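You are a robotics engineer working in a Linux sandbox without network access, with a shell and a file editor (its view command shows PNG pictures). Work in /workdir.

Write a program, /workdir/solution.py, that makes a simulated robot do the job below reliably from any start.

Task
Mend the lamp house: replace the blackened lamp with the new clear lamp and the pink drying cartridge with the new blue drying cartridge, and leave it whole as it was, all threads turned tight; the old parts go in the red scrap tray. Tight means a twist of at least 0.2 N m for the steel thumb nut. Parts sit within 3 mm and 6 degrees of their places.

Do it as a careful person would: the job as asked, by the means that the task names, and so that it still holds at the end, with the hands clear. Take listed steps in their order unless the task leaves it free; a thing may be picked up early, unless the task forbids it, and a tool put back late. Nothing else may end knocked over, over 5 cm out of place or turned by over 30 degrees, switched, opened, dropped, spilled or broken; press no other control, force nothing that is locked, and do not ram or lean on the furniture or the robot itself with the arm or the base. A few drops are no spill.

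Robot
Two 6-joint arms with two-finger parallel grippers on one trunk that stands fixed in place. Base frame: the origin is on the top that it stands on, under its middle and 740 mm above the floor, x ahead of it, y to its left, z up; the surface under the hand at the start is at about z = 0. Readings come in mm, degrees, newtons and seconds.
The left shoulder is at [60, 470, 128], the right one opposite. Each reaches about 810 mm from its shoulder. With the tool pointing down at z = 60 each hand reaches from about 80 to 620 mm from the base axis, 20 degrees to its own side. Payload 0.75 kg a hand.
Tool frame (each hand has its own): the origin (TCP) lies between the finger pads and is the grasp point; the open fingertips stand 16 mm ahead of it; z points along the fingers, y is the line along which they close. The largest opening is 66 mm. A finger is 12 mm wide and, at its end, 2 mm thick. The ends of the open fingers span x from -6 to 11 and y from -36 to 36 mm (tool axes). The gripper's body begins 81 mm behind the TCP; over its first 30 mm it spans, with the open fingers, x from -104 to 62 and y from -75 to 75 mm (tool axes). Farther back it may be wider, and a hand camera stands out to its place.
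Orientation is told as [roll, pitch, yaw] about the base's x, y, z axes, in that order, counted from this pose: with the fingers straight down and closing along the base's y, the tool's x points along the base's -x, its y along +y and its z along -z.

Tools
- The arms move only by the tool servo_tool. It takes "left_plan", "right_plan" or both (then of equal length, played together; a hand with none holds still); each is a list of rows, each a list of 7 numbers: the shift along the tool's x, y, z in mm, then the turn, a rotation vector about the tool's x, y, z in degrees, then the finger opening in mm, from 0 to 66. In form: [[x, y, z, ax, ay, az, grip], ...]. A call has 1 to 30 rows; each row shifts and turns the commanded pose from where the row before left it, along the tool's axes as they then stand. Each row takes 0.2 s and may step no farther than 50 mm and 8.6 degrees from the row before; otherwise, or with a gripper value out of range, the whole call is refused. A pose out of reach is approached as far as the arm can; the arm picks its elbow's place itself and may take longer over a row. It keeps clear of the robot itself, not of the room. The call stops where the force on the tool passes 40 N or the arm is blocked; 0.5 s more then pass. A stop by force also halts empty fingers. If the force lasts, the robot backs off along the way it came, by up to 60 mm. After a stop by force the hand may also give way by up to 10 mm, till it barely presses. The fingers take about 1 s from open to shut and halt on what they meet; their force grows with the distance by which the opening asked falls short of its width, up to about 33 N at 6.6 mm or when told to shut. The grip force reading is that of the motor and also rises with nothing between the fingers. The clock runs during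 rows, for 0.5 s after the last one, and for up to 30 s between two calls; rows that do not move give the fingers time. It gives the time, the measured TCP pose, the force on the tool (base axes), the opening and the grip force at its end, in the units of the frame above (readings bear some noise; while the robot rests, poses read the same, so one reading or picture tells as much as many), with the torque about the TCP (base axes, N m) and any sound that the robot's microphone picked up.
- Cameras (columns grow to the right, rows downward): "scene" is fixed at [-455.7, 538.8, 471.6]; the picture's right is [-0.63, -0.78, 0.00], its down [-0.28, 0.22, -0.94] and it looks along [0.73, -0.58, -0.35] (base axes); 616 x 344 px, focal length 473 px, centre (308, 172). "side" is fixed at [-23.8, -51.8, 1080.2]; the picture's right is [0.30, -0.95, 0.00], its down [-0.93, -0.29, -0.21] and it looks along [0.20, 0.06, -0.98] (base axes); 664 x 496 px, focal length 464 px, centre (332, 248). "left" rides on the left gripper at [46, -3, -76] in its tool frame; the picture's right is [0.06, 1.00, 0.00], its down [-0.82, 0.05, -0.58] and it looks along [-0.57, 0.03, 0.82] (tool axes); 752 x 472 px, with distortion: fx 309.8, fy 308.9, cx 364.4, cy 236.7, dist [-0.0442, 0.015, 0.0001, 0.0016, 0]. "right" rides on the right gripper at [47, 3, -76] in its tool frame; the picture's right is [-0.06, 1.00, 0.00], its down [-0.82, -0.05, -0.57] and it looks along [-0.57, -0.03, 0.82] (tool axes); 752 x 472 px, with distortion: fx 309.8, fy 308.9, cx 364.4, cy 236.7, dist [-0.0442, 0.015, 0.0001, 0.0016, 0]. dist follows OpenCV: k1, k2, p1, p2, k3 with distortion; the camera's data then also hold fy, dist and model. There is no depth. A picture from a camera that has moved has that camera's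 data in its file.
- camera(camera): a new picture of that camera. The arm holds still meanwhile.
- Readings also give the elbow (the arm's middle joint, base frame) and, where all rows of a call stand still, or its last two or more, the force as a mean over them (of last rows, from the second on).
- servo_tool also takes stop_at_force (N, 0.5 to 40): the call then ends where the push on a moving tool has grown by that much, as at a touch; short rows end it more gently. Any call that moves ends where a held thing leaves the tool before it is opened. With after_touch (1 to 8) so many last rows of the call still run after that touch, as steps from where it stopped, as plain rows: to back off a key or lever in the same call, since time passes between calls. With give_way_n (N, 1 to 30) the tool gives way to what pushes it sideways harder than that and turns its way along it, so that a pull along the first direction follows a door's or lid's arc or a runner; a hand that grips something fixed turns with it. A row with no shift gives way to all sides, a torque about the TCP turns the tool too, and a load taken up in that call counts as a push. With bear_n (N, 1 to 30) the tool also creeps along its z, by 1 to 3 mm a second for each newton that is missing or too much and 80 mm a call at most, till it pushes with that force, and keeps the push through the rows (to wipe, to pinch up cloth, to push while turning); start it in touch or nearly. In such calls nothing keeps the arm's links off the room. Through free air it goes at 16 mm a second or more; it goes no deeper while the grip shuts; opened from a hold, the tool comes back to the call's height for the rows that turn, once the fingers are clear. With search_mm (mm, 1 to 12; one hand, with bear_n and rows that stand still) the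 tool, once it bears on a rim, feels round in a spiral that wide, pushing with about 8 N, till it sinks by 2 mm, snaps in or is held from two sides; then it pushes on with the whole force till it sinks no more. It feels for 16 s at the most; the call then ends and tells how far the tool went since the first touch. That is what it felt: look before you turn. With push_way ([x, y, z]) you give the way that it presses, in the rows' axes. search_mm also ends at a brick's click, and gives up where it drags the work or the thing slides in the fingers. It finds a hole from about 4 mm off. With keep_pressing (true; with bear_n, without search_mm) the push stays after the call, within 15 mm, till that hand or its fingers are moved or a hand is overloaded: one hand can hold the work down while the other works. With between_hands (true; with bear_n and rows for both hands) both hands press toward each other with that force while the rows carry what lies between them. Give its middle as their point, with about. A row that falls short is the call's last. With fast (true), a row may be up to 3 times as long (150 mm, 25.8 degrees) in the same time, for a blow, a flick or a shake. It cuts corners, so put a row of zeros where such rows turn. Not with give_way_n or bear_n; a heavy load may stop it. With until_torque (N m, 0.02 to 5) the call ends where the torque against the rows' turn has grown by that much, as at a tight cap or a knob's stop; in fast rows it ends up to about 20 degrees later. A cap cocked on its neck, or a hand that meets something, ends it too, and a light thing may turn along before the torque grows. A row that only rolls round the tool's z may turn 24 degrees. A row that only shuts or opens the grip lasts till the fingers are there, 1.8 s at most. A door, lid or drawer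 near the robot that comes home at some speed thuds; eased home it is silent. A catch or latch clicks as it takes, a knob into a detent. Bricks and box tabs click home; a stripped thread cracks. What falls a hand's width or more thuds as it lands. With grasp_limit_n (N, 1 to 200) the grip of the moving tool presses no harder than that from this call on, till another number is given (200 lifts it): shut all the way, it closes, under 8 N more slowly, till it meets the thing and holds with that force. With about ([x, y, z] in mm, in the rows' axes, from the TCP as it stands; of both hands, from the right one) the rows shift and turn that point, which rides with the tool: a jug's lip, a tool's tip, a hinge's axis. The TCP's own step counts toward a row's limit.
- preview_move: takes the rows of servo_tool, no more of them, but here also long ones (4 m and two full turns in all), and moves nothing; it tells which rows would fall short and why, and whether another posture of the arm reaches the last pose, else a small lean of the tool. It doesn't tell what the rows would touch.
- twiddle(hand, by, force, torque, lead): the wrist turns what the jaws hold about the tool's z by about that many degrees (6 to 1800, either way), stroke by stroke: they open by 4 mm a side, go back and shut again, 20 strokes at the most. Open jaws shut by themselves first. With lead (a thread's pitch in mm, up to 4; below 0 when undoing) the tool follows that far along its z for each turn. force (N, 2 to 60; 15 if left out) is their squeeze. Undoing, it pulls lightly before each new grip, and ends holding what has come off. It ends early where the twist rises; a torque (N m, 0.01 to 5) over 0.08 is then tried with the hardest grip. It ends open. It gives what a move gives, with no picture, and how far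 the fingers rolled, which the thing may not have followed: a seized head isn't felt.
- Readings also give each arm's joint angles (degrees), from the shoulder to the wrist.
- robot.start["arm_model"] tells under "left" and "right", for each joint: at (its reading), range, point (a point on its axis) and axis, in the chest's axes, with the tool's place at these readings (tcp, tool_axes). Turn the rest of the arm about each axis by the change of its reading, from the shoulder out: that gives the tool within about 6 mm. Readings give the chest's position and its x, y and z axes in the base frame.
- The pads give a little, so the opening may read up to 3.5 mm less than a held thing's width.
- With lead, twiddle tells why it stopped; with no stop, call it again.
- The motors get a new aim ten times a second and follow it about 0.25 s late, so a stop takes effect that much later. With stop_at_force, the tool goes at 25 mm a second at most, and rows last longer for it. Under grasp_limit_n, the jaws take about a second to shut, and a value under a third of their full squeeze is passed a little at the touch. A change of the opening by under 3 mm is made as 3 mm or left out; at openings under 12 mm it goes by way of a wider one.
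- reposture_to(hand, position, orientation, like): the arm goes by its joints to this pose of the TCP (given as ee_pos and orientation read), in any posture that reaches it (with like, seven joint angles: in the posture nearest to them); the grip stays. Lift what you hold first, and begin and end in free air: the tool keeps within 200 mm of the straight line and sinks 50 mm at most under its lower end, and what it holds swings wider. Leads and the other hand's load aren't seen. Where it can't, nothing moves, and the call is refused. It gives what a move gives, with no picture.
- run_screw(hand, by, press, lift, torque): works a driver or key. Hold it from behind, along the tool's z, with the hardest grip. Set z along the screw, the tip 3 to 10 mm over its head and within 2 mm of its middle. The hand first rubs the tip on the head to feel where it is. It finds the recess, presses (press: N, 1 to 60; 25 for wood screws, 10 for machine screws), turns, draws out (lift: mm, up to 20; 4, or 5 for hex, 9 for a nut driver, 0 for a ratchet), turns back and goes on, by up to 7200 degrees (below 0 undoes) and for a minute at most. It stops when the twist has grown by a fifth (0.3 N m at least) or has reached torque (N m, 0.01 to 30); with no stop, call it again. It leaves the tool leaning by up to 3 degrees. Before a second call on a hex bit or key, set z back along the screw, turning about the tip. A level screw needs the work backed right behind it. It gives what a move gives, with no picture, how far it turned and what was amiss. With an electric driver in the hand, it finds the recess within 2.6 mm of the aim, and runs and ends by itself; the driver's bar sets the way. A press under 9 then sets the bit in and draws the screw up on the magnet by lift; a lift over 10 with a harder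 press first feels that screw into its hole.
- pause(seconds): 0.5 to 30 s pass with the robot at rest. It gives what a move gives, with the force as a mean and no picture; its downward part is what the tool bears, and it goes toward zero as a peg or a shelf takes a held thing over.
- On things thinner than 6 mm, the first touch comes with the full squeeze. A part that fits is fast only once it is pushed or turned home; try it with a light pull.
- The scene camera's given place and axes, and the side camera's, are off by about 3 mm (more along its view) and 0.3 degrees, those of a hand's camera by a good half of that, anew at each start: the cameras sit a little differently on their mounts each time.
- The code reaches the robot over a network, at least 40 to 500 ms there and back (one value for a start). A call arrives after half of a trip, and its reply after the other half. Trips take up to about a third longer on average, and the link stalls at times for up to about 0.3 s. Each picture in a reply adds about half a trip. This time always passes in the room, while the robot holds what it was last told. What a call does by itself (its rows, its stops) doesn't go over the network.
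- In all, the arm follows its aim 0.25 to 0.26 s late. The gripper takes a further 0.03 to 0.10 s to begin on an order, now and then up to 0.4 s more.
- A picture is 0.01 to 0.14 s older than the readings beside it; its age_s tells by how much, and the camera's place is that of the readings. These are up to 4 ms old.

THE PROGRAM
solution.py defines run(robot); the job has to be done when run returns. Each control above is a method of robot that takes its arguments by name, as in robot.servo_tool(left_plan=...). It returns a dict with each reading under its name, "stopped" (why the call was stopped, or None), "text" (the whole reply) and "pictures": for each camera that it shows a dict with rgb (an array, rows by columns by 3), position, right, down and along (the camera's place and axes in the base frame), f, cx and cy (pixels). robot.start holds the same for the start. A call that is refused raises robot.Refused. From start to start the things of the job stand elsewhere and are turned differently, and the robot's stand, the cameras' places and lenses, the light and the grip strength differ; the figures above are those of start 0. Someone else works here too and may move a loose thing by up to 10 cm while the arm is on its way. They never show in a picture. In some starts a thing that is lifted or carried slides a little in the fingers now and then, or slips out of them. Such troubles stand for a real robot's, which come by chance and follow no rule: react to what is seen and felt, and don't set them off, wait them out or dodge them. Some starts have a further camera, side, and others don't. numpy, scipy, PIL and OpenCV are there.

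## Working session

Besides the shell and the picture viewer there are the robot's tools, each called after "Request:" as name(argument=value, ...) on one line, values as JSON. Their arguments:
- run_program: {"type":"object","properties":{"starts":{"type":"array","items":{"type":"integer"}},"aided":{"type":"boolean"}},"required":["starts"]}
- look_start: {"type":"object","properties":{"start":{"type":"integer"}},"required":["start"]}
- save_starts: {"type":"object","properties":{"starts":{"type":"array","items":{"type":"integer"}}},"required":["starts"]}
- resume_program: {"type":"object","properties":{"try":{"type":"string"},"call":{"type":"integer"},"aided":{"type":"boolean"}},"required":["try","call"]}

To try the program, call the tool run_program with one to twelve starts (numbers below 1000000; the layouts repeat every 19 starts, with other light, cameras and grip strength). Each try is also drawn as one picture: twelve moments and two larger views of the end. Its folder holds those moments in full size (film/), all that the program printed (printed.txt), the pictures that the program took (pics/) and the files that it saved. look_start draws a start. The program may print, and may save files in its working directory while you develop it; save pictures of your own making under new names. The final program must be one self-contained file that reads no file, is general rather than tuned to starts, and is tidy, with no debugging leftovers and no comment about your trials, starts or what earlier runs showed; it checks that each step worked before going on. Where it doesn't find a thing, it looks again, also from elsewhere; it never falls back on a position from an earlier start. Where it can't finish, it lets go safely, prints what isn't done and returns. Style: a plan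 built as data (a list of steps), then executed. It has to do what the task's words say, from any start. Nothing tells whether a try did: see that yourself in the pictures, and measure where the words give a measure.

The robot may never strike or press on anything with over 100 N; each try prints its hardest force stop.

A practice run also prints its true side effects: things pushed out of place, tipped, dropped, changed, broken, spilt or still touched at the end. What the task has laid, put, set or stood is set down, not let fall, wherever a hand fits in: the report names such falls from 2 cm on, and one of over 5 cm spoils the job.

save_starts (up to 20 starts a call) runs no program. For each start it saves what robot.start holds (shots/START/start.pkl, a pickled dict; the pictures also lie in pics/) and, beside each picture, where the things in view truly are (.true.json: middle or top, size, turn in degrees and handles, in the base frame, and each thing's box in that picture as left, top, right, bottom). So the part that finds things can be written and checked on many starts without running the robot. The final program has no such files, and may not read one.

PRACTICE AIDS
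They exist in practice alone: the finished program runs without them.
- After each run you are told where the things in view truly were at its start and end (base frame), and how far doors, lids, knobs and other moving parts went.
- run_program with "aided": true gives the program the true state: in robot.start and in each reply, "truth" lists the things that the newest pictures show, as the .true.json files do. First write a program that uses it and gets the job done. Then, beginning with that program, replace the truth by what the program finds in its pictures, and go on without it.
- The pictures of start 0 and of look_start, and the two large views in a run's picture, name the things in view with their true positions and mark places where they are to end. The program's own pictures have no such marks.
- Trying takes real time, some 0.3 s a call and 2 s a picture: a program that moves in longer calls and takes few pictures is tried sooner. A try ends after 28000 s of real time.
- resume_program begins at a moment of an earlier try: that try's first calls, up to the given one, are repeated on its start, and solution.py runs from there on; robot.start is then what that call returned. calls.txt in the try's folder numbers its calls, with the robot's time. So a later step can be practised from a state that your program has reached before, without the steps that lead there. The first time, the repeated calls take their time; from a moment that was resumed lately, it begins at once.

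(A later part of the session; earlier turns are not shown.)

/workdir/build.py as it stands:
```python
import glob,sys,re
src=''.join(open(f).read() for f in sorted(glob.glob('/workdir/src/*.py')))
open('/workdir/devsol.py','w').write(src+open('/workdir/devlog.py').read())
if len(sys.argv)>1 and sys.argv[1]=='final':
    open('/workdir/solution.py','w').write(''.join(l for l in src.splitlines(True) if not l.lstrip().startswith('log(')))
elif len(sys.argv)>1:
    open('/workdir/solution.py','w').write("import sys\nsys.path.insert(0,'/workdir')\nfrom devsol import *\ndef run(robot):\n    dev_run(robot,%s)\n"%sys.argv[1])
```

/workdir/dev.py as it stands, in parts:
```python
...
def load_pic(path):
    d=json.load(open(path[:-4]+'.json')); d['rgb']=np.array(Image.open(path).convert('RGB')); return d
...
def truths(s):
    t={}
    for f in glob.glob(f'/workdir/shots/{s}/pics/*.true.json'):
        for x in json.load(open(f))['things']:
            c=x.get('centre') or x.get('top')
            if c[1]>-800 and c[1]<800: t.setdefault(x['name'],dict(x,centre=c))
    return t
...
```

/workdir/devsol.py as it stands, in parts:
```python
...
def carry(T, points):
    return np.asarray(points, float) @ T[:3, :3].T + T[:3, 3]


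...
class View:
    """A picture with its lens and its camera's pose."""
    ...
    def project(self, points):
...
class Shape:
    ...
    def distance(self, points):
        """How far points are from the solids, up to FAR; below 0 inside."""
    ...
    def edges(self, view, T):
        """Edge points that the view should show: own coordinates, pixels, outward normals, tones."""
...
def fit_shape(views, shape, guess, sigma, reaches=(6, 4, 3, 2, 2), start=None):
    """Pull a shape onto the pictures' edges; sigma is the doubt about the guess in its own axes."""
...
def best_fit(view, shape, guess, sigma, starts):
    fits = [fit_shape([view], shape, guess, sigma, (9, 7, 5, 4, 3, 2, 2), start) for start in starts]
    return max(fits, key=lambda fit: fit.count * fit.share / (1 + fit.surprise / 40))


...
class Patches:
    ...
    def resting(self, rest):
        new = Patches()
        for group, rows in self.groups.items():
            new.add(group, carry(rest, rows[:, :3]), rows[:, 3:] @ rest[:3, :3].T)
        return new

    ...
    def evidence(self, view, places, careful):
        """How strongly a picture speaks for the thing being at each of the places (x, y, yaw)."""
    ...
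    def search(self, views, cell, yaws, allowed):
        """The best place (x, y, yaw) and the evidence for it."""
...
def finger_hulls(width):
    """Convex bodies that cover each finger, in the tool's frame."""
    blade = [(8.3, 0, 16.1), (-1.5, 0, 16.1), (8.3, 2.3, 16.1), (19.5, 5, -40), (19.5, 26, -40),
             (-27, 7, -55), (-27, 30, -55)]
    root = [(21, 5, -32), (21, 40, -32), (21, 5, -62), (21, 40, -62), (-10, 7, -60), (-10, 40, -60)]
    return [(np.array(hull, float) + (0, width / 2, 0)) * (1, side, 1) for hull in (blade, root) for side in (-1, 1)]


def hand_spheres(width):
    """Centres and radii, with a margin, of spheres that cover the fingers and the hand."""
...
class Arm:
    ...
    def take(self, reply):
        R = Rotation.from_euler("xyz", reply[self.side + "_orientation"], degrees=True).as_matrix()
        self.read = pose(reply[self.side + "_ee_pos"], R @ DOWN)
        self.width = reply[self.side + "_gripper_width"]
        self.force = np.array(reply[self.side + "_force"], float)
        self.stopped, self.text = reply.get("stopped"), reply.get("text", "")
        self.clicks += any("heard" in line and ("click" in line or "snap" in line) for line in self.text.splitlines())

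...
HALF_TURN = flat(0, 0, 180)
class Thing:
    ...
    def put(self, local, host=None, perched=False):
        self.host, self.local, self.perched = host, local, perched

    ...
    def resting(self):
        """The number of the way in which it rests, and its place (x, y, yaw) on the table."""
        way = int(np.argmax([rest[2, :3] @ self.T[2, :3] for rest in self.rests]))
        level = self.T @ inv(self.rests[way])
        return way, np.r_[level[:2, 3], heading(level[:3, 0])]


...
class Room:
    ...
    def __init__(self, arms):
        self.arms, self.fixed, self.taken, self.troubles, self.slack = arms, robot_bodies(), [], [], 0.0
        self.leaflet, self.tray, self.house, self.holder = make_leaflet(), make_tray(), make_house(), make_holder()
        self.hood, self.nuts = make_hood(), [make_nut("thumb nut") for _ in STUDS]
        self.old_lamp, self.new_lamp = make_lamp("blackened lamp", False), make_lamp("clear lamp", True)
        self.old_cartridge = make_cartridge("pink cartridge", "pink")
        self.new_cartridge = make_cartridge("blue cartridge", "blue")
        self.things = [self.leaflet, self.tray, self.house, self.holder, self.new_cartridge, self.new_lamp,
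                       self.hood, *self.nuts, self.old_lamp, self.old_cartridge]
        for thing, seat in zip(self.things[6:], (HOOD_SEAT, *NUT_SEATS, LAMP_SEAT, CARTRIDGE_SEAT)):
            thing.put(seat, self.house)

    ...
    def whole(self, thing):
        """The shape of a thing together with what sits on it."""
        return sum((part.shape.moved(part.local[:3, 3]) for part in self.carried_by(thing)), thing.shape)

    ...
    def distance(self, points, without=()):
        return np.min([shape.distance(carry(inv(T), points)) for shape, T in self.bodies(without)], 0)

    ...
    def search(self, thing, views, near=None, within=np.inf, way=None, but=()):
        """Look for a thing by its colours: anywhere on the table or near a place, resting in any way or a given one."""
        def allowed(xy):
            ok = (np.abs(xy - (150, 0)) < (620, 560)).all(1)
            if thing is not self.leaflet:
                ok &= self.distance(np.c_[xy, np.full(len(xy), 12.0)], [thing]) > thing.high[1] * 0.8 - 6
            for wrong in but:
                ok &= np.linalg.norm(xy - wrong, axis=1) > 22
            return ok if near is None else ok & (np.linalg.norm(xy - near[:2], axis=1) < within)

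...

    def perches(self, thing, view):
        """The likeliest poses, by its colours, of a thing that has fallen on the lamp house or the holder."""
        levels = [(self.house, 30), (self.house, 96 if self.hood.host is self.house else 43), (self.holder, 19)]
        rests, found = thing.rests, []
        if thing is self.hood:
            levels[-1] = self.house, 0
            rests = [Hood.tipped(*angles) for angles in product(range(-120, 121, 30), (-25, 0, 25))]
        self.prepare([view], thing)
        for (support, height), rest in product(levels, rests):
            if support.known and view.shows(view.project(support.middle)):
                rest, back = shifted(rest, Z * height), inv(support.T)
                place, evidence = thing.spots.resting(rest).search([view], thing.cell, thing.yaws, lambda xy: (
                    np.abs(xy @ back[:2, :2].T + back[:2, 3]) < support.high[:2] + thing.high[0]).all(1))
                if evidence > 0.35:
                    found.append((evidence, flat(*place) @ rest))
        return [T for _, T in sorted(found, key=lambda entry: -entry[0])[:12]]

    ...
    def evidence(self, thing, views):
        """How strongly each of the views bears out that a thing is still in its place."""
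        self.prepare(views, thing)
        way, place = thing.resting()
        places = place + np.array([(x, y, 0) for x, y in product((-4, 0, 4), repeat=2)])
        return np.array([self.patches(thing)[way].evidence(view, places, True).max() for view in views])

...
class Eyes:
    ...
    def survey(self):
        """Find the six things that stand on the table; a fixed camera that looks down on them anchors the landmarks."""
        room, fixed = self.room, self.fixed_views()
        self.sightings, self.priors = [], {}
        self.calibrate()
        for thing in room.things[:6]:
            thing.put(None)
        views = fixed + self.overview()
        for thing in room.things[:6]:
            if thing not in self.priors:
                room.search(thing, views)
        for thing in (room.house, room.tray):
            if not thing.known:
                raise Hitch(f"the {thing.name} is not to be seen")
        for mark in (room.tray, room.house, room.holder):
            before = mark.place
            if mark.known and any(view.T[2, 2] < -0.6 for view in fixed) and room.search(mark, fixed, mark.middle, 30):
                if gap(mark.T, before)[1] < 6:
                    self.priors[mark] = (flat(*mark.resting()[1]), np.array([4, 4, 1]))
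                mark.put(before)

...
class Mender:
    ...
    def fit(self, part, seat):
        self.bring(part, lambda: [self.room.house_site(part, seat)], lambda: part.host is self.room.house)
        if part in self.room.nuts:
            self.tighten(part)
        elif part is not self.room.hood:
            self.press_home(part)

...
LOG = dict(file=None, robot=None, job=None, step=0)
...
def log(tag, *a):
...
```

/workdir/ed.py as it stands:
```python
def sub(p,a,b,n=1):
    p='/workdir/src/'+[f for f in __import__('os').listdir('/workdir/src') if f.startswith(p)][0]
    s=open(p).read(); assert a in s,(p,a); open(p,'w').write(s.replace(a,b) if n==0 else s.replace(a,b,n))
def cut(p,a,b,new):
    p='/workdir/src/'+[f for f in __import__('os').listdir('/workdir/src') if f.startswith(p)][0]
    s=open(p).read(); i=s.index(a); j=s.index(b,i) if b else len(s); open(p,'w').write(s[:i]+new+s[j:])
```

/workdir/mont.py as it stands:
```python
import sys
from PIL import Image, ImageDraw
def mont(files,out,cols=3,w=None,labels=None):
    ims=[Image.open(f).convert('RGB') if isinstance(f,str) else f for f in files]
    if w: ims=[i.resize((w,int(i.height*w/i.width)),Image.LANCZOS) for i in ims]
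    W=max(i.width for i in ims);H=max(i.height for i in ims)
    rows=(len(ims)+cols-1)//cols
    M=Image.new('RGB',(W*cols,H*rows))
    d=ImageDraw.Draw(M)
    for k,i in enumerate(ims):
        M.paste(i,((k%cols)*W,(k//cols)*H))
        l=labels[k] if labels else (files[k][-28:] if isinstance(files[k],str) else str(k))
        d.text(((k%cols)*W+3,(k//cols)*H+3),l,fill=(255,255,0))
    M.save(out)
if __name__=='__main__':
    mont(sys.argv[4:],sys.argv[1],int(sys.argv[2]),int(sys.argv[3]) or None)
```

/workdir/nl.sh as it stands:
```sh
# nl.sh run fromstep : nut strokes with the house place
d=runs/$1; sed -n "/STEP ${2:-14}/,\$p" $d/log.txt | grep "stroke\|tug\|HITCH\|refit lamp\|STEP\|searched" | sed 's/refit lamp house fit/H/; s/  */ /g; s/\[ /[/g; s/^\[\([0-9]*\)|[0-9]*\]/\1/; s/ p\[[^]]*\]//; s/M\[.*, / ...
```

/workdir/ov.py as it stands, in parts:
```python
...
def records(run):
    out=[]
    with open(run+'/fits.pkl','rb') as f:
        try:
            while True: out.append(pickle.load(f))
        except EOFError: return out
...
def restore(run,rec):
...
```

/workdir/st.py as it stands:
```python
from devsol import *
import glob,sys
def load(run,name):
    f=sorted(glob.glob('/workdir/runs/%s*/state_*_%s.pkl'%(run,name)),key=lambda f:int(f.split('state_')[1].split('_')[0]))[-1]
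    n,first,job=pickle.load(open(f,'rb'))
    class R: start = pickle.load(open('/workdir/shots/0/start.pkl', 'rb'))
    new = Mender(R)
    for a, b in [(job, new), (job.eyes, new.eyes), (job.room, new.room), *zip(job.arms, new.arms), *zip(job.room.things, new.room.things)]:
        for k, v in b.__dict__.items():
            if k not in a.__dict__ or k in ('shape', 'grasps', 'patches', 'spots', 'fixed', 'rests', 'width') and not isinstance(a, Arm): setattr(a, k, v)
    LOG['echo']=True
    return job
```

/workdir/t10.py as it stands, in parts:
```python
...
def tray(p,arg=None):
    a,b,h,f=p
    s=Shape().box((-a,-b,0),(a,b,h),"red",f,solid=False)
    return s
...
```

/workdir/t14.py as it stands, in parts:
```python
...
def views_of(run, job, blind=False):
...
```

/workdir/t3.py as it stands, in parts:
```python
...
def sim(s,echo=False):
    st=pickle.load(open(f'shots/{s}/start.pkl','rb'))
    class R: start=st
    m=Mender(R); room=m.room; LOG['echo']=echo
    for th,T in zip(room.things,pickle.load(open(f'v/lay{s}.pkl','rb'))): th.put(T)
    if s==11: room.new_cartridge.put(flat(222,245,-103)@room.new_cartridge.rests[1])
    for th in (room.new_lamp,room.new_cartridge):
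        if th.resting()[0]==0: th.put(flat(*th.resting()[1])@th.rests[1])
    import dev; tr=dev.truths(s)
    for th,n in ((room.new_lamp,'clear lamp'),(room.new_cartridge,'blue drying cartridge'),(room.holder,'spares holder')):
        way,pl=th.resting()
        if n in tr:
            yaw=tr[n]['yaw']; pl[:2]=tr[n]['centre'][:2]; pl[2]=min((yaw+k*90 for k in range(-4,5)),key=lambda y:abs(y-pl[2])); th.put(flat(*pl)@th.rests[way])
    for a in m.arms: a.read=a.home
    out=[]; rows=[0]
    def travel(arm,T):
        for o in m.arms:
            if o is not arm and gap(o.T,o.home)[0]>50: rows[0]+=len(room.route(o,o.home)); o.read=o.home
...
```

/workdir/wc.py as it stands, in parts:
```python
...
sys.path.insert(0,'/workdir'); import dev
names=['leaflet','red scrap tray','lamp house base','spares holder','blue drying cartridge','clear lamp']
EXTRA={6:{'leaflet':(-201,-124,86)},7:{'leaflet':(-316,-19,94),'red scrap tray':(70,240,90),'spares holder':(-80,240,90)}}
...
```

```bash
cd /workdir; python3 - <<'E'
from ed import *
sub('e',"""            ok = (np.abs(xy - (150, 0)) < (620, 560)).all(1)
            if thing is not self.leaflet:
                ok &= self.distance(np.c_[xy, np.full(len(xy), 12.0)], [thing]) > thing.high[1] * 0.8 - 6
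            for wrong in but:
                ok &= np.linalg.norm(xy - wrong, axis=1) > 22
""","""            ok = (np.abs(xy - (150, 0)) < (620, 490)).all(1)
            ok &= self.distance(np.c_[xy, np.full(len(xy), 12.0)], [thing]) > (60 if thing is self.leaflet else 0.8 * thing.high[1] - 6)
            for wrong in but:
                ok &= np.linalg.norm(xy - wrong, axis=1) > max(22, thing.high[0] / 3)
""")
E
python3 build.py; cat > t19.py <<'E'
from t14 import *
names={'leaflet':'leaflet','holder':'spares holder','blue cartridge':'blue drying cartridge','clear lamp':'clear lamp'}
EXTRA={6:{'leaflet':(-201,-124,86)},7:{'leaflet':(-316,-19,94),'red scrap tray':(70,240,90),'spares holder':(-80,240,90)}}
for run in sys.argv[1:]:
    s=int(run.split('start')[1])%19; tr={k:(*(v.get('centre') or v.get('top'))[:2],v['yaw']) for k,v in dev.truths(s).items()}; tr.update(EXTRA.get(s,{}))
    job=load(run[5:],'step2'); room=job.room; views=views_of(run,job,True); LOG['echo']=False
    ts=(room.leaflet,room.holder,room.new_cartridge,room.new_lamp)
    for t in ts: t.put(None)
    for t in ts:
        tried,out,found=[],[],[]; t0=time.process_time()
        while len(tried)<3 and room.search(t,views,but=tried):
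            p=t.resting()[1]; tried.append(p[:2])
            sig=np.abs(np.array([(8,8,3),(1.5,1.5,5)])@t.rests[t.resting()[0]][:3,:3]).ravel()
            fits=[fit_shape([v],room.whole(t),t.T,sig,(9,7,5,4,3,2,2)) for v in views]
            n=sum(f.count for f in fits); N=sum(len(room.whole(t).edges(v,f.T)[0]) for v,f in zip(views,fits))
            d=np.hypot(*(p[:2]-tr[names[t.name]][:2]))
            out.append('%4.0fmm e%.1f %.2f/%d'%(d,room.evidence(t,views).sum(),n/max(N,1),n)); found.append((d,t.local))
        if found: t.put(min(found,key=lambda f:f[0])[1])
        print(run[5:],t.name[:5],' | '.join(out),'%.0fs'%(time.process_time()-t0),flush=True)
E
(python3 t19.py runs/060_start108 runs/060_start101 runs/060_start106 > v/o1.txt &  python3 t19.py runs/060_start115 runs/060_start107 runs/060_start102 > v/o2.txt; wait); cat v/o1.txt v/o2.txt
```

```text
060_start108 leafl    8mm e3.4 0.93/798 |  498mm e2.0 0.05/31 |  104mm e1.8 0.48/374 20s
060_start108 holde   52mm e3.2 0.55/922 |    7mm e2.9 1.00/1611 |  103mm e2.6 0.56/826 9s
060_start108 blue     7mm e4.2 0.83/666 |   18mm e2.2 0.39/165 |   25mm e1.2 0.41/244 28s
060_start108 clear    4mm e3.1 0.77/1319 |   26mm e1.8 0.41/724 |   22mm e1.5 0.37/658 34s
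060_start101 leafl    7mm e3.3 0.96/605 |   83mm e2.2 0.53/349 |   65mm e2.2 0.21/144 19s
060_start101 holde   12mm e4.2 1.00/1668 |   48mm e3.4 0.54/951 |   53mm e2.7 0.63/848 8s
060_start101 blue     5mm e4.6 0.90/701 |   23mm e2.0 0.27/203 |   18mm e1.7 0.27/205 27s
060_start101 clear   14mm e3.2 0.83/765 |   16mm e1.5 0.32/330 |   10mm e2.0 0.42/486 31s
060_start106 leafl    2mm e3.3 0.84/854 |   96mm e1.9 0.28/201 |  468mm e1.6 0.13/95 19s
060_start106 holde    3mm e3.5 0.86/1112 |   54mm e2.6 0.65/912 |   48mm e2.0 0.73/895 8s
060_start106 blue     2mm e4.7 0.78/673 |   24mm e1.4 0.24/200 30s
060_start106 clear    3mm e3.2 0.61/834 |   23mm e1.1 0.38/499 |   25mm e0.5 0.34/369 29s
060_start115 leafl    7mm e2.4 0.79/548 |  736mm e1.5 0.06/24 |  530mm e1.4 0.04/6 21s
060_start115 holde    2mm e3.8 1.00/1702 |   49mm e3.1 0.53/966 |   51mm e2.4 0.56/859 10s
060_start115 blue     1mm e4.5 0.87/666 |   27mm e2.3 0.33/236 |   21mm e0.7 0.21/179 26s
060_start115 clear    4mm e3.9 0.74/1070 23s
060_start107 leafl    8mm e3.5 0.87/695 |  121mm e2.0 0.28/215 |  294mm e1.5 0.02/7 21s
060_start107 holde    6mm e5.2 0.71/1468 |   53mm e4.0 0.68/1514 |   51mm e3.3 0.75/1407 11s
060_start107 blue     9mm e4.0 0.82/620 |   30mm e1.3 0.20/160 |   14mm e1.0 0.24/173 27s
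060_start107 clear    5mm e4.6 0.73/1139 |   26mm e1.3 0.30/508 |   27mm e0.4 0.31/427 34s
060_start102 leafl    5mm e3.6 0.99/509 |  109mm e2.3 0.27/152 |  143mm e2.1 0.53/278 19s
060_start102 holde    4mm e3.5 1.00/1378 |   44mm e2.0 0.54/792 |   53mm e2.1 0.63/756 7s
060_start102 blue     3mm e3.9 0.91/592 |   22mm e2.0 0.28/171 |   25mm e1.4 0.22/117 25s
060_start102 clear    4mm e3.2 0.84/861 |   19mm e1.9 0.43/438 |   43mm e1.5 0.41/210 31s
```

```bash
cd /workdir; python3 - <<'E'
from ed import *
sub('e','''    def perches(self, thing, view):''','''    def find(self, thing, views):
        """Search on till the edges bear out a place. Each view is fitted by itself, as its own pose is in doubt."""
        found, tried, shape = [(0.5, None)], [], self.whole(thing)
        while len(tried) < 4 and max(share for share, _ in found) < 0.8 - 0.2 * isinstance(thing, Part):
            if not self.search(thing, views, but=tried):
                break
            way, place = thing.resting()
            tried.append(place[:2])
            sigma = np.abs(np.array([(8, 8, 3), (1.5, 1.5, 5)]) @ thing.rests[way][:3, :3]).ravel()
            for T in (thing.T, thing.T @ HALF_TURN) if thing is self.holder else (thing.T,):
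                fits = [best_fit(view, shape, T, sigma, [T]) for view in views]
                shown = sum(len(shape.edges(view, fit.T)[0]) for view, fit in zip(views, fits))
                found.append((sum(fit.count for fit in fits) / (shown + 20), T))
                log("find", thing.name, place, found[-1][0], shown)
        thing.put(max(found, key=lambda entry: entry[0])[1])

    def perches(self, thing, view):''')
sub('f',"""                room.search(thing, views)
        for thing in (room.house, room.tray):""","""                room.find(thing, views)
        for thing in (room.house, room.tray):""")
E
python3 build.py; cat > t19.py <<'E'
from t14 import *
import devsol
names={'leaflet':'leaflet','holder':'spares holder','blue cartridge':'blue drying cartridge','clear lamp':'clear lamp'}
EXTRA={6:{'leaflet':(-201,-124,86)},7:{'leaflet':(-316,-19,94),'red scrap tray':(70,240,90),'spares holder':(-80,240,90)}}
for run in sys.argv[1:]:
    s=int(run.split('start')[1])%19; tr={k:(*(v.get('centre') or v.get('top'))[:2],v['yaw']) for k,v in dev.truths(s).items()}; tr.update(EXTRA.get(s,{}))
    job=load(run[5:],'step2'); room=job.room; views=views_of(run,job,not os.environ.get('SIDE')); LOG['echo']=False
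    ts=(room.leaflet,room.holder,room.new_cartridge,room.new_lamp); out=[]
    for t in ts: t.put(None)
    for t in ts:
        sh=[]; devsol.log=lambda tag,*a: sh.append('%.2f'%a[2]) if tag=='find' else 0
        room.find(t,views)
        out.append('%s %s [%s]'%(t.name[:5],'%.0f'%np.hypot(*(t.resting()[1][:2]-tr[names[t.name]][:2])) if t.known else '????',' '.join(sh)))
    print(run[5:],' | '.join(out),flush=True)
E
R=$(ls -d runs/060* runs/056* runs/055*); (python3 t19.py $(echo "$R" | awk 'NR%2') > v/o1.txt 2>&1 &  python3 t19.py $(echo "$R" | awk 'NR%2==0') > v/o2.txt 2>&1; wait); cat v/o1.txt v/o2.txt
```

```text
Still running in the background as job /tmp/bash_jobs.1000/b2fe3891d1b6 (pid 28611).
```

```bash
cd /workdir; grep -n "HITCH\|STEP" runs/060_start107/log.txt | cut -c1-150; bash nl.sh 060_start107 12 | head -60 | cut -c1-200
```

```text
1:[0|] STEP 0 raise the hands cpu 0 wall 0
2:[6|008] STEP 1 find the things cpu 0 wall 7
39:[36|047] STEP 2 calibrate the left arm cpu 43 wall 266
51:[52|067] STEP 3 calibrate the right arm cpu 47 wall 308
63:[68|086] STEP 4 bring the lamp house within reach cpu 50 wall 334
64:[68|086] STEP 5 take off a thumb nut cpu 50 wall 334
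109:[147|175] STEP 6 take off a thumb nut cpu 57 wall 499
153:[221|255] STEP 7 take off the hood cpu 64 wall 650
171:[249|284] STEP 8 tell the lamp from the cartridge cpu 67 wall 690
173:[252|287] STEP 9 put the blackened lamp in the tray cpu 68 wall 694
196:[280|316] STEP 10 fit the clear lamp cpu 71 wall 742
251:[366|399] STEP 11 put the pink cartridge in the tray cpu 83 wall 881
292:[429|470] STEP 12 fit the blue cartridge cpu 89 wall 975
303:[449|483] HITCH the right arm was stopped: stopped in row 3 (right hand): the force on the tool passed its limit at 40 N (the readings are from af
359:[535|571] STEP 13 put on the hood cpu 102 wall 1140
379:[566|609] STEP 14 put on and tighten a thumb nut cpu 104 wall 1179
431:[648|689] STEP 15 put on and tighten a thumb nut cpu 107 wall 1341
489:[735|778] STEP 16 put the lamp house back cpu 113 wall 1537
490:[735|778] STEP 17 take the hands clear cpu 113 wall 1537
429 STEP 12 fit the blue cartridge cpu 89 wall 975 
449 HITCH the right arm was stopped: stopped in row 3 (right hand): the force on the tool passed its
535 STEP 13 put on the hood cpu 102 wall 1140 @[161.7 125.2 -0.1]
566 STEP 14 put on and tighten a thumb nut cpu 104 wall 1179 @[161.1 124.5 -0.8]
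594 first stroke 327.56 -1.37 w24.3 F[0.7 -3.6 3.6] M0.12]  @[161.6 124.7 0.3]
595 tug 0.00 w24.3 F[1.2 -3.6 -6.1] M0.09]  
604 stroke 328.97 0.91 w24.6 F[1.1 -4.2 5.4] M0.14]  @[161.4 124.6 0.5]
610 stroke 328.64 1.82 w24.4 F[0.9 -4.6 0.7] M0.1]  @[161.4 124.7 0.7]
618 stroke 329.33 2.74 w24.4 F[-0.9 1.9 6.4] M0.08]  @[161.6 125. 0.7]
626 stroke 329.62 3.65 w24.8 F[1.5 -4.4 3.3] M0.12]  @[161.9 124.9 0.6]
632 stroke 329.20 4.57 w24.7 F[0.1 -0.8 1.9] M0.14]  @[161.7 124.9 0.5]
640 stroke 199.16 5.48 w24.7 F[0.1 1.2 1.6] M-0.25]  @[161.5 125. 0.8]
646 stroke 1.42 6.03 w24.7 F[-0.5 2. -0.7] M-0.21]  @[161.6 124.3 0. ]
648 STEP 15 put on and tighten a thumb nut cpu 107 wall 1341 
675 first stroke 329.59 -1.13 w24.3 F[0. -2.8 7.8] M0.1]  @[161.2 124.6 -0. ]
676 tug 0.02 w24.3 F[-0.6 -0.1 -6.3] M0.06]  
685 stroke 329.40 0.92 w24.3 F[1.4 -2.6 5.5] M0.06]  @[160.7 124.8 0.2]
691 stroke 329.25 1.83 w24.3 F[1.2 -7.4 0.6] M0.1]  @[161. 124.8 0.2]
701 stroke 329.62 2.75 w24.3 F[0.7 -3.1 1.2] M0.12]  @[159.7 125. -0.1]
707 stroke 329.41 3.66 w24.3 F[2.3 -4.4 2.4] M0.1]  @[159.9 124.8 0.3]
713 stroke 328.87 4.58 w24.3 F[1.6 -8. 0.3] M0.12]  @[160. 124.7 0.1]
719 stroke 197.53 5.49 w24.4 F[1. -1.4 1.2] M-0.39]  @[159.8 124.9 0.2]
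733 stroke 2.95 6.04 w24.4 F[-0.1 -1.6 1.7] M-0.22]  @[158.8 125.4 0.2]
735 STEP 16 put the lamp house back cpu 113 wall 1537 
735 STEP 17 take the hands clear cpu 113 wall 1537 
```

```bash
cd /workdir; sed -n 292,325p runs/060_start107/log.txt | sed 's/  */ /g' | cut -c1-260; sed -n 438,452p runs/060_start107/calls.txt | cut -c1-260; ls runs/060_start107/pics | grep "^4[78]" | grep png
```

```text
[429|470] STEP 12 fit the blue cartridge cpu 89 wall 975
[430|471] search blue cartridge 1 None 0.00
[433|474] refit blue cartridge fit 0.94/136 [-0.4 -3.1 -2.9] [-3.1 -0.1 0. ] @[168.9 -93.1 9.5] T:err[-5.5 -0.1 -0.5] tilt 90.1/90
[434|475] plan blue cartridge right g38 c0.9->[156. 105. 29.]H 11.32
[438|479] refit blue cartridge fit 0.86/96 [-0.7 -0.3 -3. ] [ 0.2 -0. 0. ] @[171.9 -92.8 9.2] T:err[-2.5 0.1 -0.8] tilt 90.0/90
[438|479] refit tray fit 0.75/50 [-2.2 -0.6 0.5] [-0.1 0.2 0. ] @[ 74.9 -233.6 0.5]
[438|479] refit holder fit 0.90/232 [0.5 0.3 0.3] [0.1 0.1 0.8] @[ 224.1 -239. 0.3]
[438|479] approach 32.05 3.76
[442|483] refit blue cartridge fit 0.78/68 [-0.4 -0.1 0.2] [-0.2 0.2 -0. ] @[171.8 -93. 9.5] T:err[-2.7 -0. -0.4] tilt 89.8/90
[444|483] short 7.19 [-3.6 -7.4 18. ]
[449|483] ! stopped in row 3 (right hand): the force on the tool passed its limit at 40 N (the readings are from after the
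[449|483] HITCH the right arm was stopped: stopped in row 3 (right hand): the force on the tool passed its limit at 40 N (the readings are from after the stop); the commanded pose is now the measured one
[451|492] plan blue cartridge right g90 c0.6->[129. -72. 10.] 13.79
[455|496] refit blue cartridge fit 0.90/106 [-1.1 0.7 2.8] [-0.4 -0.3 0. ] @[168.9 -92.9 8.8] T:err[-5.6 0.2 -1.4] tilt 90.3/90
[455|496] refit tray fit 0.96/95 [ 1.1 -1.3 -2.1] [ 0. -0.2 0.3] @[ 76.2 -232.5 -2.1]
[455|496] refit holder fit 1.00/43 [-0. -0.7 0. ] [ 0. -0. -0.8] @[ 224.8 -239. 0. ]
[455|496] approach 36.89 11.13
[459|500] refit blue cartridge fit 0.81/95 [-0.4 -0.1 -0. ] [-0.1 -0.2 0. ] @[169. -93. 9.5] T:err[-5.5 0.1 -0.6] tilt 90.2/90
[461|502] refit blue cartridge fit 0.73/85 [-0.3 0.3 -0.3] [ 0.1 -0.3 -0. ] @[169.2 -92.7 9.6] T:err[-5.3 0.4 -0.5] tilt 90.3/90
[461|502] miss [0.7 0.2 0.6]
[462|502] grip blue cartridge 18.50
[464|505] in hand blue cartridge fit 0.90/81 [ 1.5 0.1 -0.4] [-0. -1. -0.] @[169.9 -94.4 53.1] T:err[-4.6 -0.3 -0.4] tilt 91.4/90
[467|508] in hand blue cartridge fit 0.87/79 [ 0.2 -0. -0.1] [-0.1 -0.2 0. ] @[126.9 -71.9 55. ] T:err[-6.4 -0.7 0. ] tilt 90.0/88
[469|508] work 1.50 15.96 p[157.5 -55.5 32.8] w18.5 F[ 0.1 -0.2 1.8] M[0.03, 0.05, 0.04] 
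[470|508] work 1.50 8.62 p[157.1 -54.9 25.4] w18.5 F[-0.5 0.5 1.8] M[-0.1, -0.03, -0.06] 
[471|508] work 1.50 1.12 p[157. -55.7 17.9] w18.5 F[-0.4 0.9 5.2] M[-0.21, 0.13, 0.0] 
[472|508] work 1.50 1.12 p[157. -55.7 17.9] w18.5 F[-0.6 -1.9 7.3] M[-0.25, 0.19, -0.01] 
[473|508] work 3 0.34 p[157.3 -55.5 17.2] w18.5 F[-1.1 -3.1 8.2] M[-0.05, 0.18, -0.01] 
[473|508] set down blue cartridge 0.25 p[157.3 -55.5 17.2] w18.5 F[-1.1 -3.1 8.2] M[-0.05, 0.18, -0.01] 
[477|519] refit blue cartridge fit 0.96/113 [-1.2 5.2 0.3] [ 0.2 -0.3 -0. ] @[131.5 -76.5 8.7] T:err[-5.7 -0.5 -1.4] tilt 90.3/90
[478|520] plan blue cartridge left g38 c0.9->[156. 105. 29.]H 6.61
[480|520] short 9.31 [-4.8 6.9 1.4]
[482|524] refit blue cartridge fit 0.71/80 [ 0.5 -0.5 -2. ] [ 1.3 -0.2 -0. ] @[129.5 -77.1 10.4] T:err[-8. -0.6 0.3] tilt 90.2/90
[482|524] approach 21.74 10.40
438 864.1 s camera
439 865.8 s servo_tool
440 867.3 s servo_tool
441 868.8 s servo_tool
442 869.0 s camera
443 870.9 s servo_tool
444 872.2 s servo_tool
445 873.5 s servo_tool
446 874.9 s servo_tool
447 876.2 s servo_tool
448 877.5 s servo_tool
449 878.8 s servo_tool
450 880.9 s servo_tool
451 881.1 s camera
452 891.4 s servo_tool
470_right.png
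471_scene.png
474_right.png
475_scene.png
479_right.png
483_right.png
```

```bash
cd /workdir; cat > solution.py <<'E'
def run(robot):
    print(robot.start['text'])
    for c in ('scene','side','right','left'): robot.camera(camera=c)
E
cat /tmp/bash_jobs.1000/b2fe3891d1b6/stdout; cat v/o1.txt v/o2.txt
```

```text
055_start45 leafl 7 [0.90] | holde 7 [0.73 0.97] | blue  6 [0.85] | clear 4 [0.83]
055_start68 leafl 4 [0.79 0.29 0.11 0.10] | holde 12 [0.98 0.84] | blue  12 [0.76] | clear 8 [0.74]
055_start74 leafl 4 [0.83] | holde 3 [0.74 0.99] | blue  2 [0.88] | clear 1 [0.79]
055_start78 leafl 8 [0.89] | holde 3 [0.73 0.98] | blue  4 [0.84] | clear 6 [0.80]
055_start81 leafl 5 [0.88] | holde 7 [0.73 0.98] | blue  4 [0.87] | clear 6 [0.79]
055_start84 leafl 7 [0.82] | holde 3 [0.72 0.97] | blue  4 [0.87] | clear 2 [0.78]
056_start61 leafl 5 [0.93] | holde 3 [0.99 0.75] | blue  4 [0.81] | clear 2 [0.74]
056_start69 leafl 4 [0.84] | holde 4 [0.73 0.99] | blue  7 [0.82] | clear 5 [0.72]
056_start72 leafl 9 [0.88] | holde 7 [0.73 0.99] | blue  4 [0.83] | clear 9 [0.78]
056_start75 leafl 7 [0.74 0.46 0.36 0.06] | holde 4 [0.74 0.99] | blue  6 [0.88] | clear 9 [0.81]
056_start80 leafl 9 [0.89] | holde 5 [0.99 0.76] | blue  5 [0.83] | clear 4 [0.70]
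056_start85 leafl 17 [0.87] | holde 3 [0.99 0.71] | blue  3 [0.83] | clear 4 [0.84]
060_start100 leafl 7 [0.89] | holde 5 [0.73 0.99] | blue  3 [0.86] | clear 6 [0.77]
060_start102 leafl 5 [0.96] | holde 4 [0.99 0.78] | blue  3 [0.89] | clear 4 [0.82]
060_start105 leafl 4 [0.86] | holde 6 [0.99 0.74] | blue  5 [0.83] | clear 6 [0.83]
055_start58 leafl 7 [0.90] | holde 1 [0.99 0.74] | blue  2 [0.85] | clear 1 [0.69]
055_start71 leafl 4 [0.90] | holde 7 [0.74 0.99] | blue  4 [0.85] | clear 2 [0.73]
055_start76 leafl 2 [0.84] | holde 4 [0.99 0.77] | blue  4 [0.85] | clear 6 [0.67]
055_start79 leafl 2 [0.89] | holde 5 [0.75 0.99] | blue  5 [0.82] | clear 3 [0.70]
055_start82 leafl 7 [0.89] | holde 10 [0.67 0.98] | blue  5 [0.89] | clear 11 [0.73]
055_start86 leafl 6 [0.85] | holde 4 [0.99 0.74] | blue  5 [0.86] | clear 9 [0.73]
056_start66 leafl 9 [0.78 0.35 0.21 0.10] | holde 2 [0.71 0.99] | blue  3 [0.81] | clear 2 [0.75]
056_start70 leafl 5 [0.92] | holde 5 [0.99 0.71] | blue  5 [0.76] | clear 5 [0.74]
056_start73 leafl 5 [0.79 0.34 0.21 0.00] | holde 6 [0.74 0.99] | blue  3 [0.87] | clear 7 [0.79]
056_start77 leafl 4 [0.88] | holde 3 [0.68 0.99] | blue  1 [0.85] | clear 2 [0.77]
056_start83 leafl 18 [0.84] | holde 3 [0.63 0.90] | blue  1 [0.81] | clear 3 [0.82]
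056_start87 leafl 9 [0.66 0.18 0.23 0.15] | holde 4 [0.86 0.97] | blue  6 [0.71] | clear 1 [0.68]
060_start101 leafl 7 [0.93] | holde 12 [0.99 0.74] | blue  5 [0.88] | clear 14 [0.81]
060_start103 leafl 6 [0.89] | holde 5 [0.99 0.73] | blue  4 [0.81] | clear 4 [0.80]
060_start106 leafl 2 [0.83] | holde 3 [0.85 0.98] | blue  2 [0.76] | clear 3 [0.61]
```

Request:
resume_program(try="runs/060_start107", call=445)

```text
start 107: the program ran to its end; ended at 875 s after 4 calls; force stops 0; side effects: lamp scrap is still touched; picture: runs/061_start107/film.png
truly, at the start (base frame, mm): lamp house base middle [166.0, 124.0, 52.0], turned -105.0 degrees; lamp hood middle [171.0, 123.0, 75.0], turned -105.0 degrees; blue drying cartridge middle [151.0, -98.0, 10.0], turned 12.0 degrees; clear lamp middle [235.0, -35.0, 14.0], turned 66.0 degrees; steel thumb nut middle [184.0, 169.0, 104.0], turned -105.0 degrees; steel thumb nut middle [158.0, 76.0, 104.0], turned -105.0 degrees; lamp scrap top [80.0, -240.0, 4.0], turned -90.0 degrees; leaflet middle [437.0, 98.0, 133.0], turned -88.0 degrees; spares holder middle [230.0, -240.0, 10.0], turned -90.0 degrees; red scrap tray middle [80.0, -240.0, 15.0], turned -90.0 degrees
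truly, at the end (base frame, mm): lamp house base middle [164.0, 126.0, 52.0], turned -106.0 degrees; lamp hood middle [37.0, 210.0, 45.0], turned -90.0 degrees; blue drying cartridge middle [151.0, -98.0, 10.0], turned 12.0 degrees; clear lamp middle [173.0, 141.0, 59.0], turned -118.0 degrees; steel thumb nut middle [278.0, 240.0, 9.0], turned -91.0 degrees; steel thumb nut middle [247.0, 300.0, 9.0], turned -91.0 degrees; blackened lamp middle [96.0, -190.0, 18.0], turned -177.0 degrees; pink drying cartridge middle [83.0, -263.0, 14.0], turned -180.0 degrees; lamp scrap top [84.0, -228.0, 4.0], turned -90.0 degrees; red scrap tray middle [84.0, -228.0, 15.0], turned -90.0 degrees; spares holder middle [230.0, -240.0, 10.0], turned -90.0 degrees; leaflet middle [437.0, 98.0, 133.0], turned -88.0 degrees
time_s: 873.5
left_ee_pos: [274.9, 472.8, 307.8]
left_orientation: [-1.7, -1.8, 0.3]
left_force: [0.4, -0.1, -0.4]
left_mean force: [0.42, -0.38, 0.27]
left_ft_torque: [0.0, 0.0, 0.05]
left_gripper_width: 28.5
left_gripper_force: 0.0
left_joint angles: [-2.4, -26.3, 0.0, 100.0, 1.8, 104.5, -1.7]
left_elbow: [-19.0, 467.1, 423.0]
right_ee_pos: [130.6, -90.4, 23.3]
right_orientation: [3.7, -52.0, 11.2]
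right_force: [-3.6, -4.6, 22.8]
right_mean force: [-3.89, -4.81, 22.44]
right_ft_torque: [-1.19, 0.69, -0.09]
right_gripper_width: 29.2
right_gripper_force: 1.0
right_joint angles: [103.5, 21.5, 0.0, 121.4, -66.4, 59.4, 138.4]
right_elbow: [20.7, -308.9, 385.0]
right joints allow a turn about the tool's z of: [30.0, -70.0]
chest position: [-0.0, -0.1, 128.2]
chest axes: [[1.0, 0.0, 0.0001], [0.0, 1.0, -0.0001], [-0.0001, 0.0001, 1.0]]
```

```bash
cd /workdir; tail -3 v/o1.txt v/o2.txt; ls runs/061_start107/pics | tail -12; python3 mont.py v/b.png 2 900 $(ls runs/061_start107/pics/*.png | tail -4)
```

```text
492_scene.json
492_scene.png
493_side.json
493_side.png
494_right.json
494_right.png
495_left.json
495_left.pngtail: option used in invalid context -- 3
```

View /workdir/v/b.png

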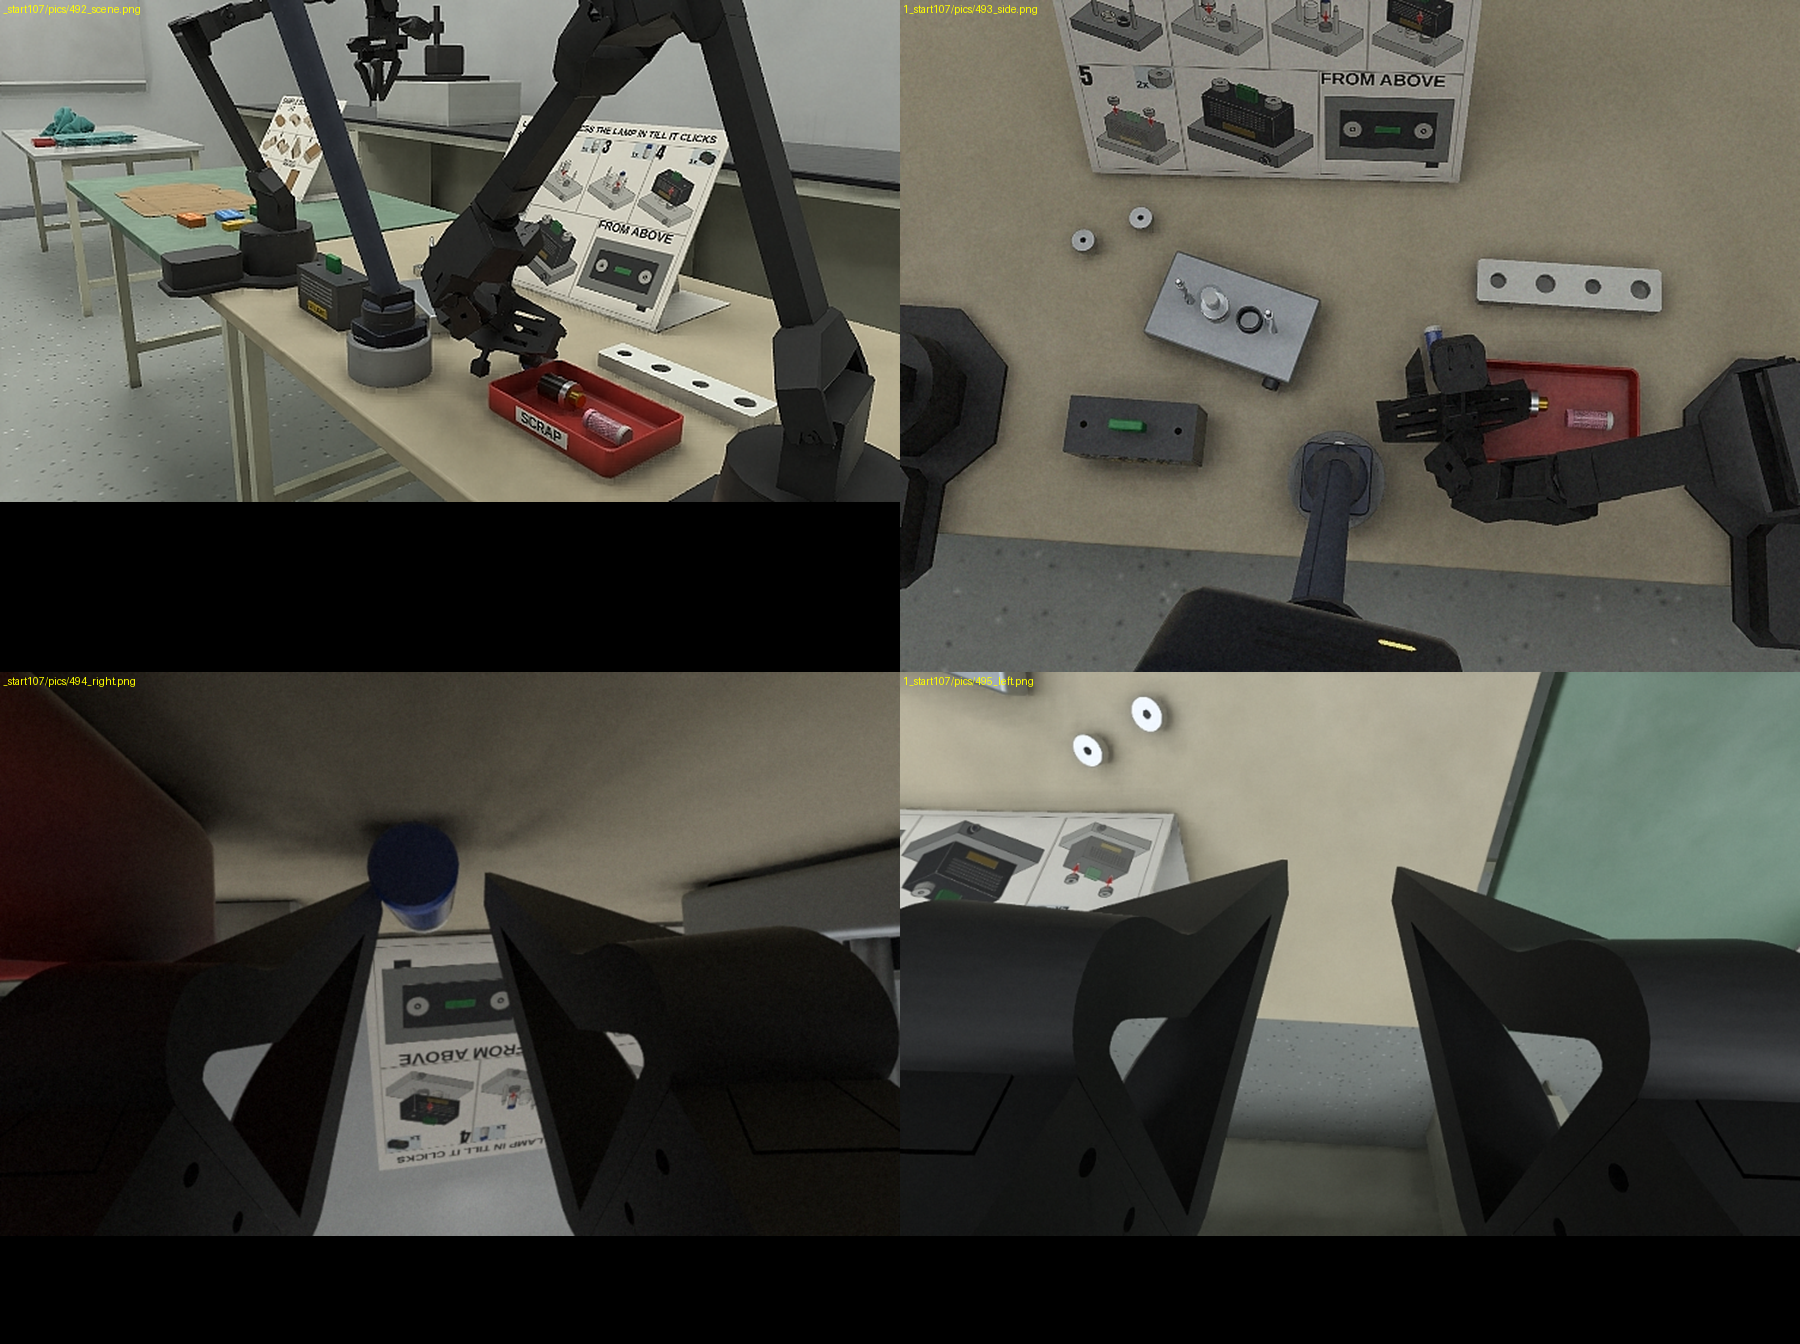

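```bash
cd /workdir; tail -n 3 v/o1.txt; tail -n 3 v/o2.txt; cat > t20.py <<'E'
from ov import *
run='runs/060_start107'; rec=[r for r in records(run) if int(r['pic'])==483][-1]
job,arm,view,thing=restore(run,rec); room=job.room
class S: pass
rep={'right_ee_pos':[130.6,-90.4,23.3],'right_orientation':[3.7,-52,11.2],'right_gripper_width':29.2,'right_force':[0,0,0]}
arm.take(rep); T=arm.T; print(T[:3,3])
sp=hand_spheres(29.2); P=carry(T,sp[:,:3]); d=room.distance(P,[thing])-sp[:,3]
for i in np.argsort(d)[:6]: print(sp[i],P[i],d[i].round(1))
print('low',[(sp[i],(P[i,2]-sp[i,3]).round(1)) for i in np.argsort(P[:,2]-sp[:,3])[:4]])
rng=np.random.default_rng(0)
for h in finger_hulls(29.2):
    w=rng.dirichlet(np.ones(len(h))*0.15,20000); p=w@h; d=room.distance(carry(T,p),[thing]); i=np.argmin(d); print(p[i],carry(T,p[i]),d[i].round(1))
print(room.tray.T[:3,3], room.tray.resting())
v=View(dev.load_pic('runs/061_start107/pics/493_side.png')); v2=View(dev.load_pic('runs/061_start107/pics/492_scene.png'))
ims=[]
for vv in (v,v2):
    im=cv2.resize(np.clip(vv.rgb.astype(float)**0.7*5.5,0,255).astype(np.uint8),None,fx=5,fy=5,interpolation=cv2.INTER_CUBIC)
    for p,r in zip(P,sp[:,3]):
        a=(vv.project(p)+.5)*5; cv2.circle(im,tuple(int(x) for x in a),int(5*r*vv.f[0]/np.linalg.norm(p-vv.eye)),(255,255,0),1)
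    c=(vv.project(carry(T,[0,0,-70]))*5).astype(int); ims.append(Image.fromarray(im).crop((c[0]-400,c[1]-380,c[0]+400,c[1]+380))) if 0 else ims.append(__import__('PIL.Image').Image.fromarray(im).crop((c[0]-400,c[1]-380,c[0]+400,c[1]+380)))
mont(ims,'v/a.png',2)
E
python3 t20.py
```

```text
060_start107 leafl 8 [0.85] | holde 6 [0.70 0.99] | blue  9 [0.80] | clear 5 [0.72]
060_start112 leafl 5 [0.85] | holde 5 [0.74 0.99] | blue  4 [0.84] | clear 5 [0.79]
060_start123 leafl 11 [0.82] | holde 6 [0.99 0.74] | blue  6 [0.84] | clear 6 [0.78]
060_start108 leafl 8 [0.91] | holde 7 [0.54 0.68 0.99 0.72] | blue  7 [0.81] | clear 4 [0.76]
060_start115 leafl 7 [0.76 0.05 0.04 0.06] | holde 2 [0.99 0.73] | blue  1 [0.85] | clear 4 [0.73]
060_start99 leafl 10 [0.86] | holde 5 [0.99 0.74] | blue  6 [0.87] | clear 5 [0.75]
[135.3 -97.7  23.7]
[ 18.7 -54.1 -40.    4.4] [ 105.4 -160.1   33. ] 4.5
[ 23.  63. -93.  19.] [ 35.9 -56.   62.8] 5.0
[  0.  63. -93.  19.] [ 49.7 -53.   81. ] 6.1
[ 15.9 -33.7 -26.    3.5] [ 113.3 -137.4   26.8] 8.1
[ 54.   0. -86.  19.] [  36.8 -120.3   33.6] 10.2
[  3.  -33.7 -26.    3.5] [ 121.  -135.7   37. ] 11.8
low [(array([  7.7, -16.5,  15. ,   1.1]), np.float64(7.2)), (array([  7.7, -15.7,  15. ,   1.1]), np.float64(7.3)), (array([ 7.7, 15.7, 15. ,  1.1]), np.float64(7.5)), (array([ 7.7, 16.5, 15. ,  1.1]), np.float64(7.5))]
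[ 19.5 -40.5 -39.8] [ 102.1 -146.9   32.3] 3.7
[ 19.5  40.6 -40. ] [ 83.8 -67.9  33. ] 57.9
[ 21.  -45.4 -32.1] [ 108.2 -150.5   26.4] -1.5
[ 21.   54.6 -62. ] [ 62.9 -58.4  45.4] 35.8
[  74.9 -233.6    0.5] (0, array([  74.9, -233.6,   90.1]))
```

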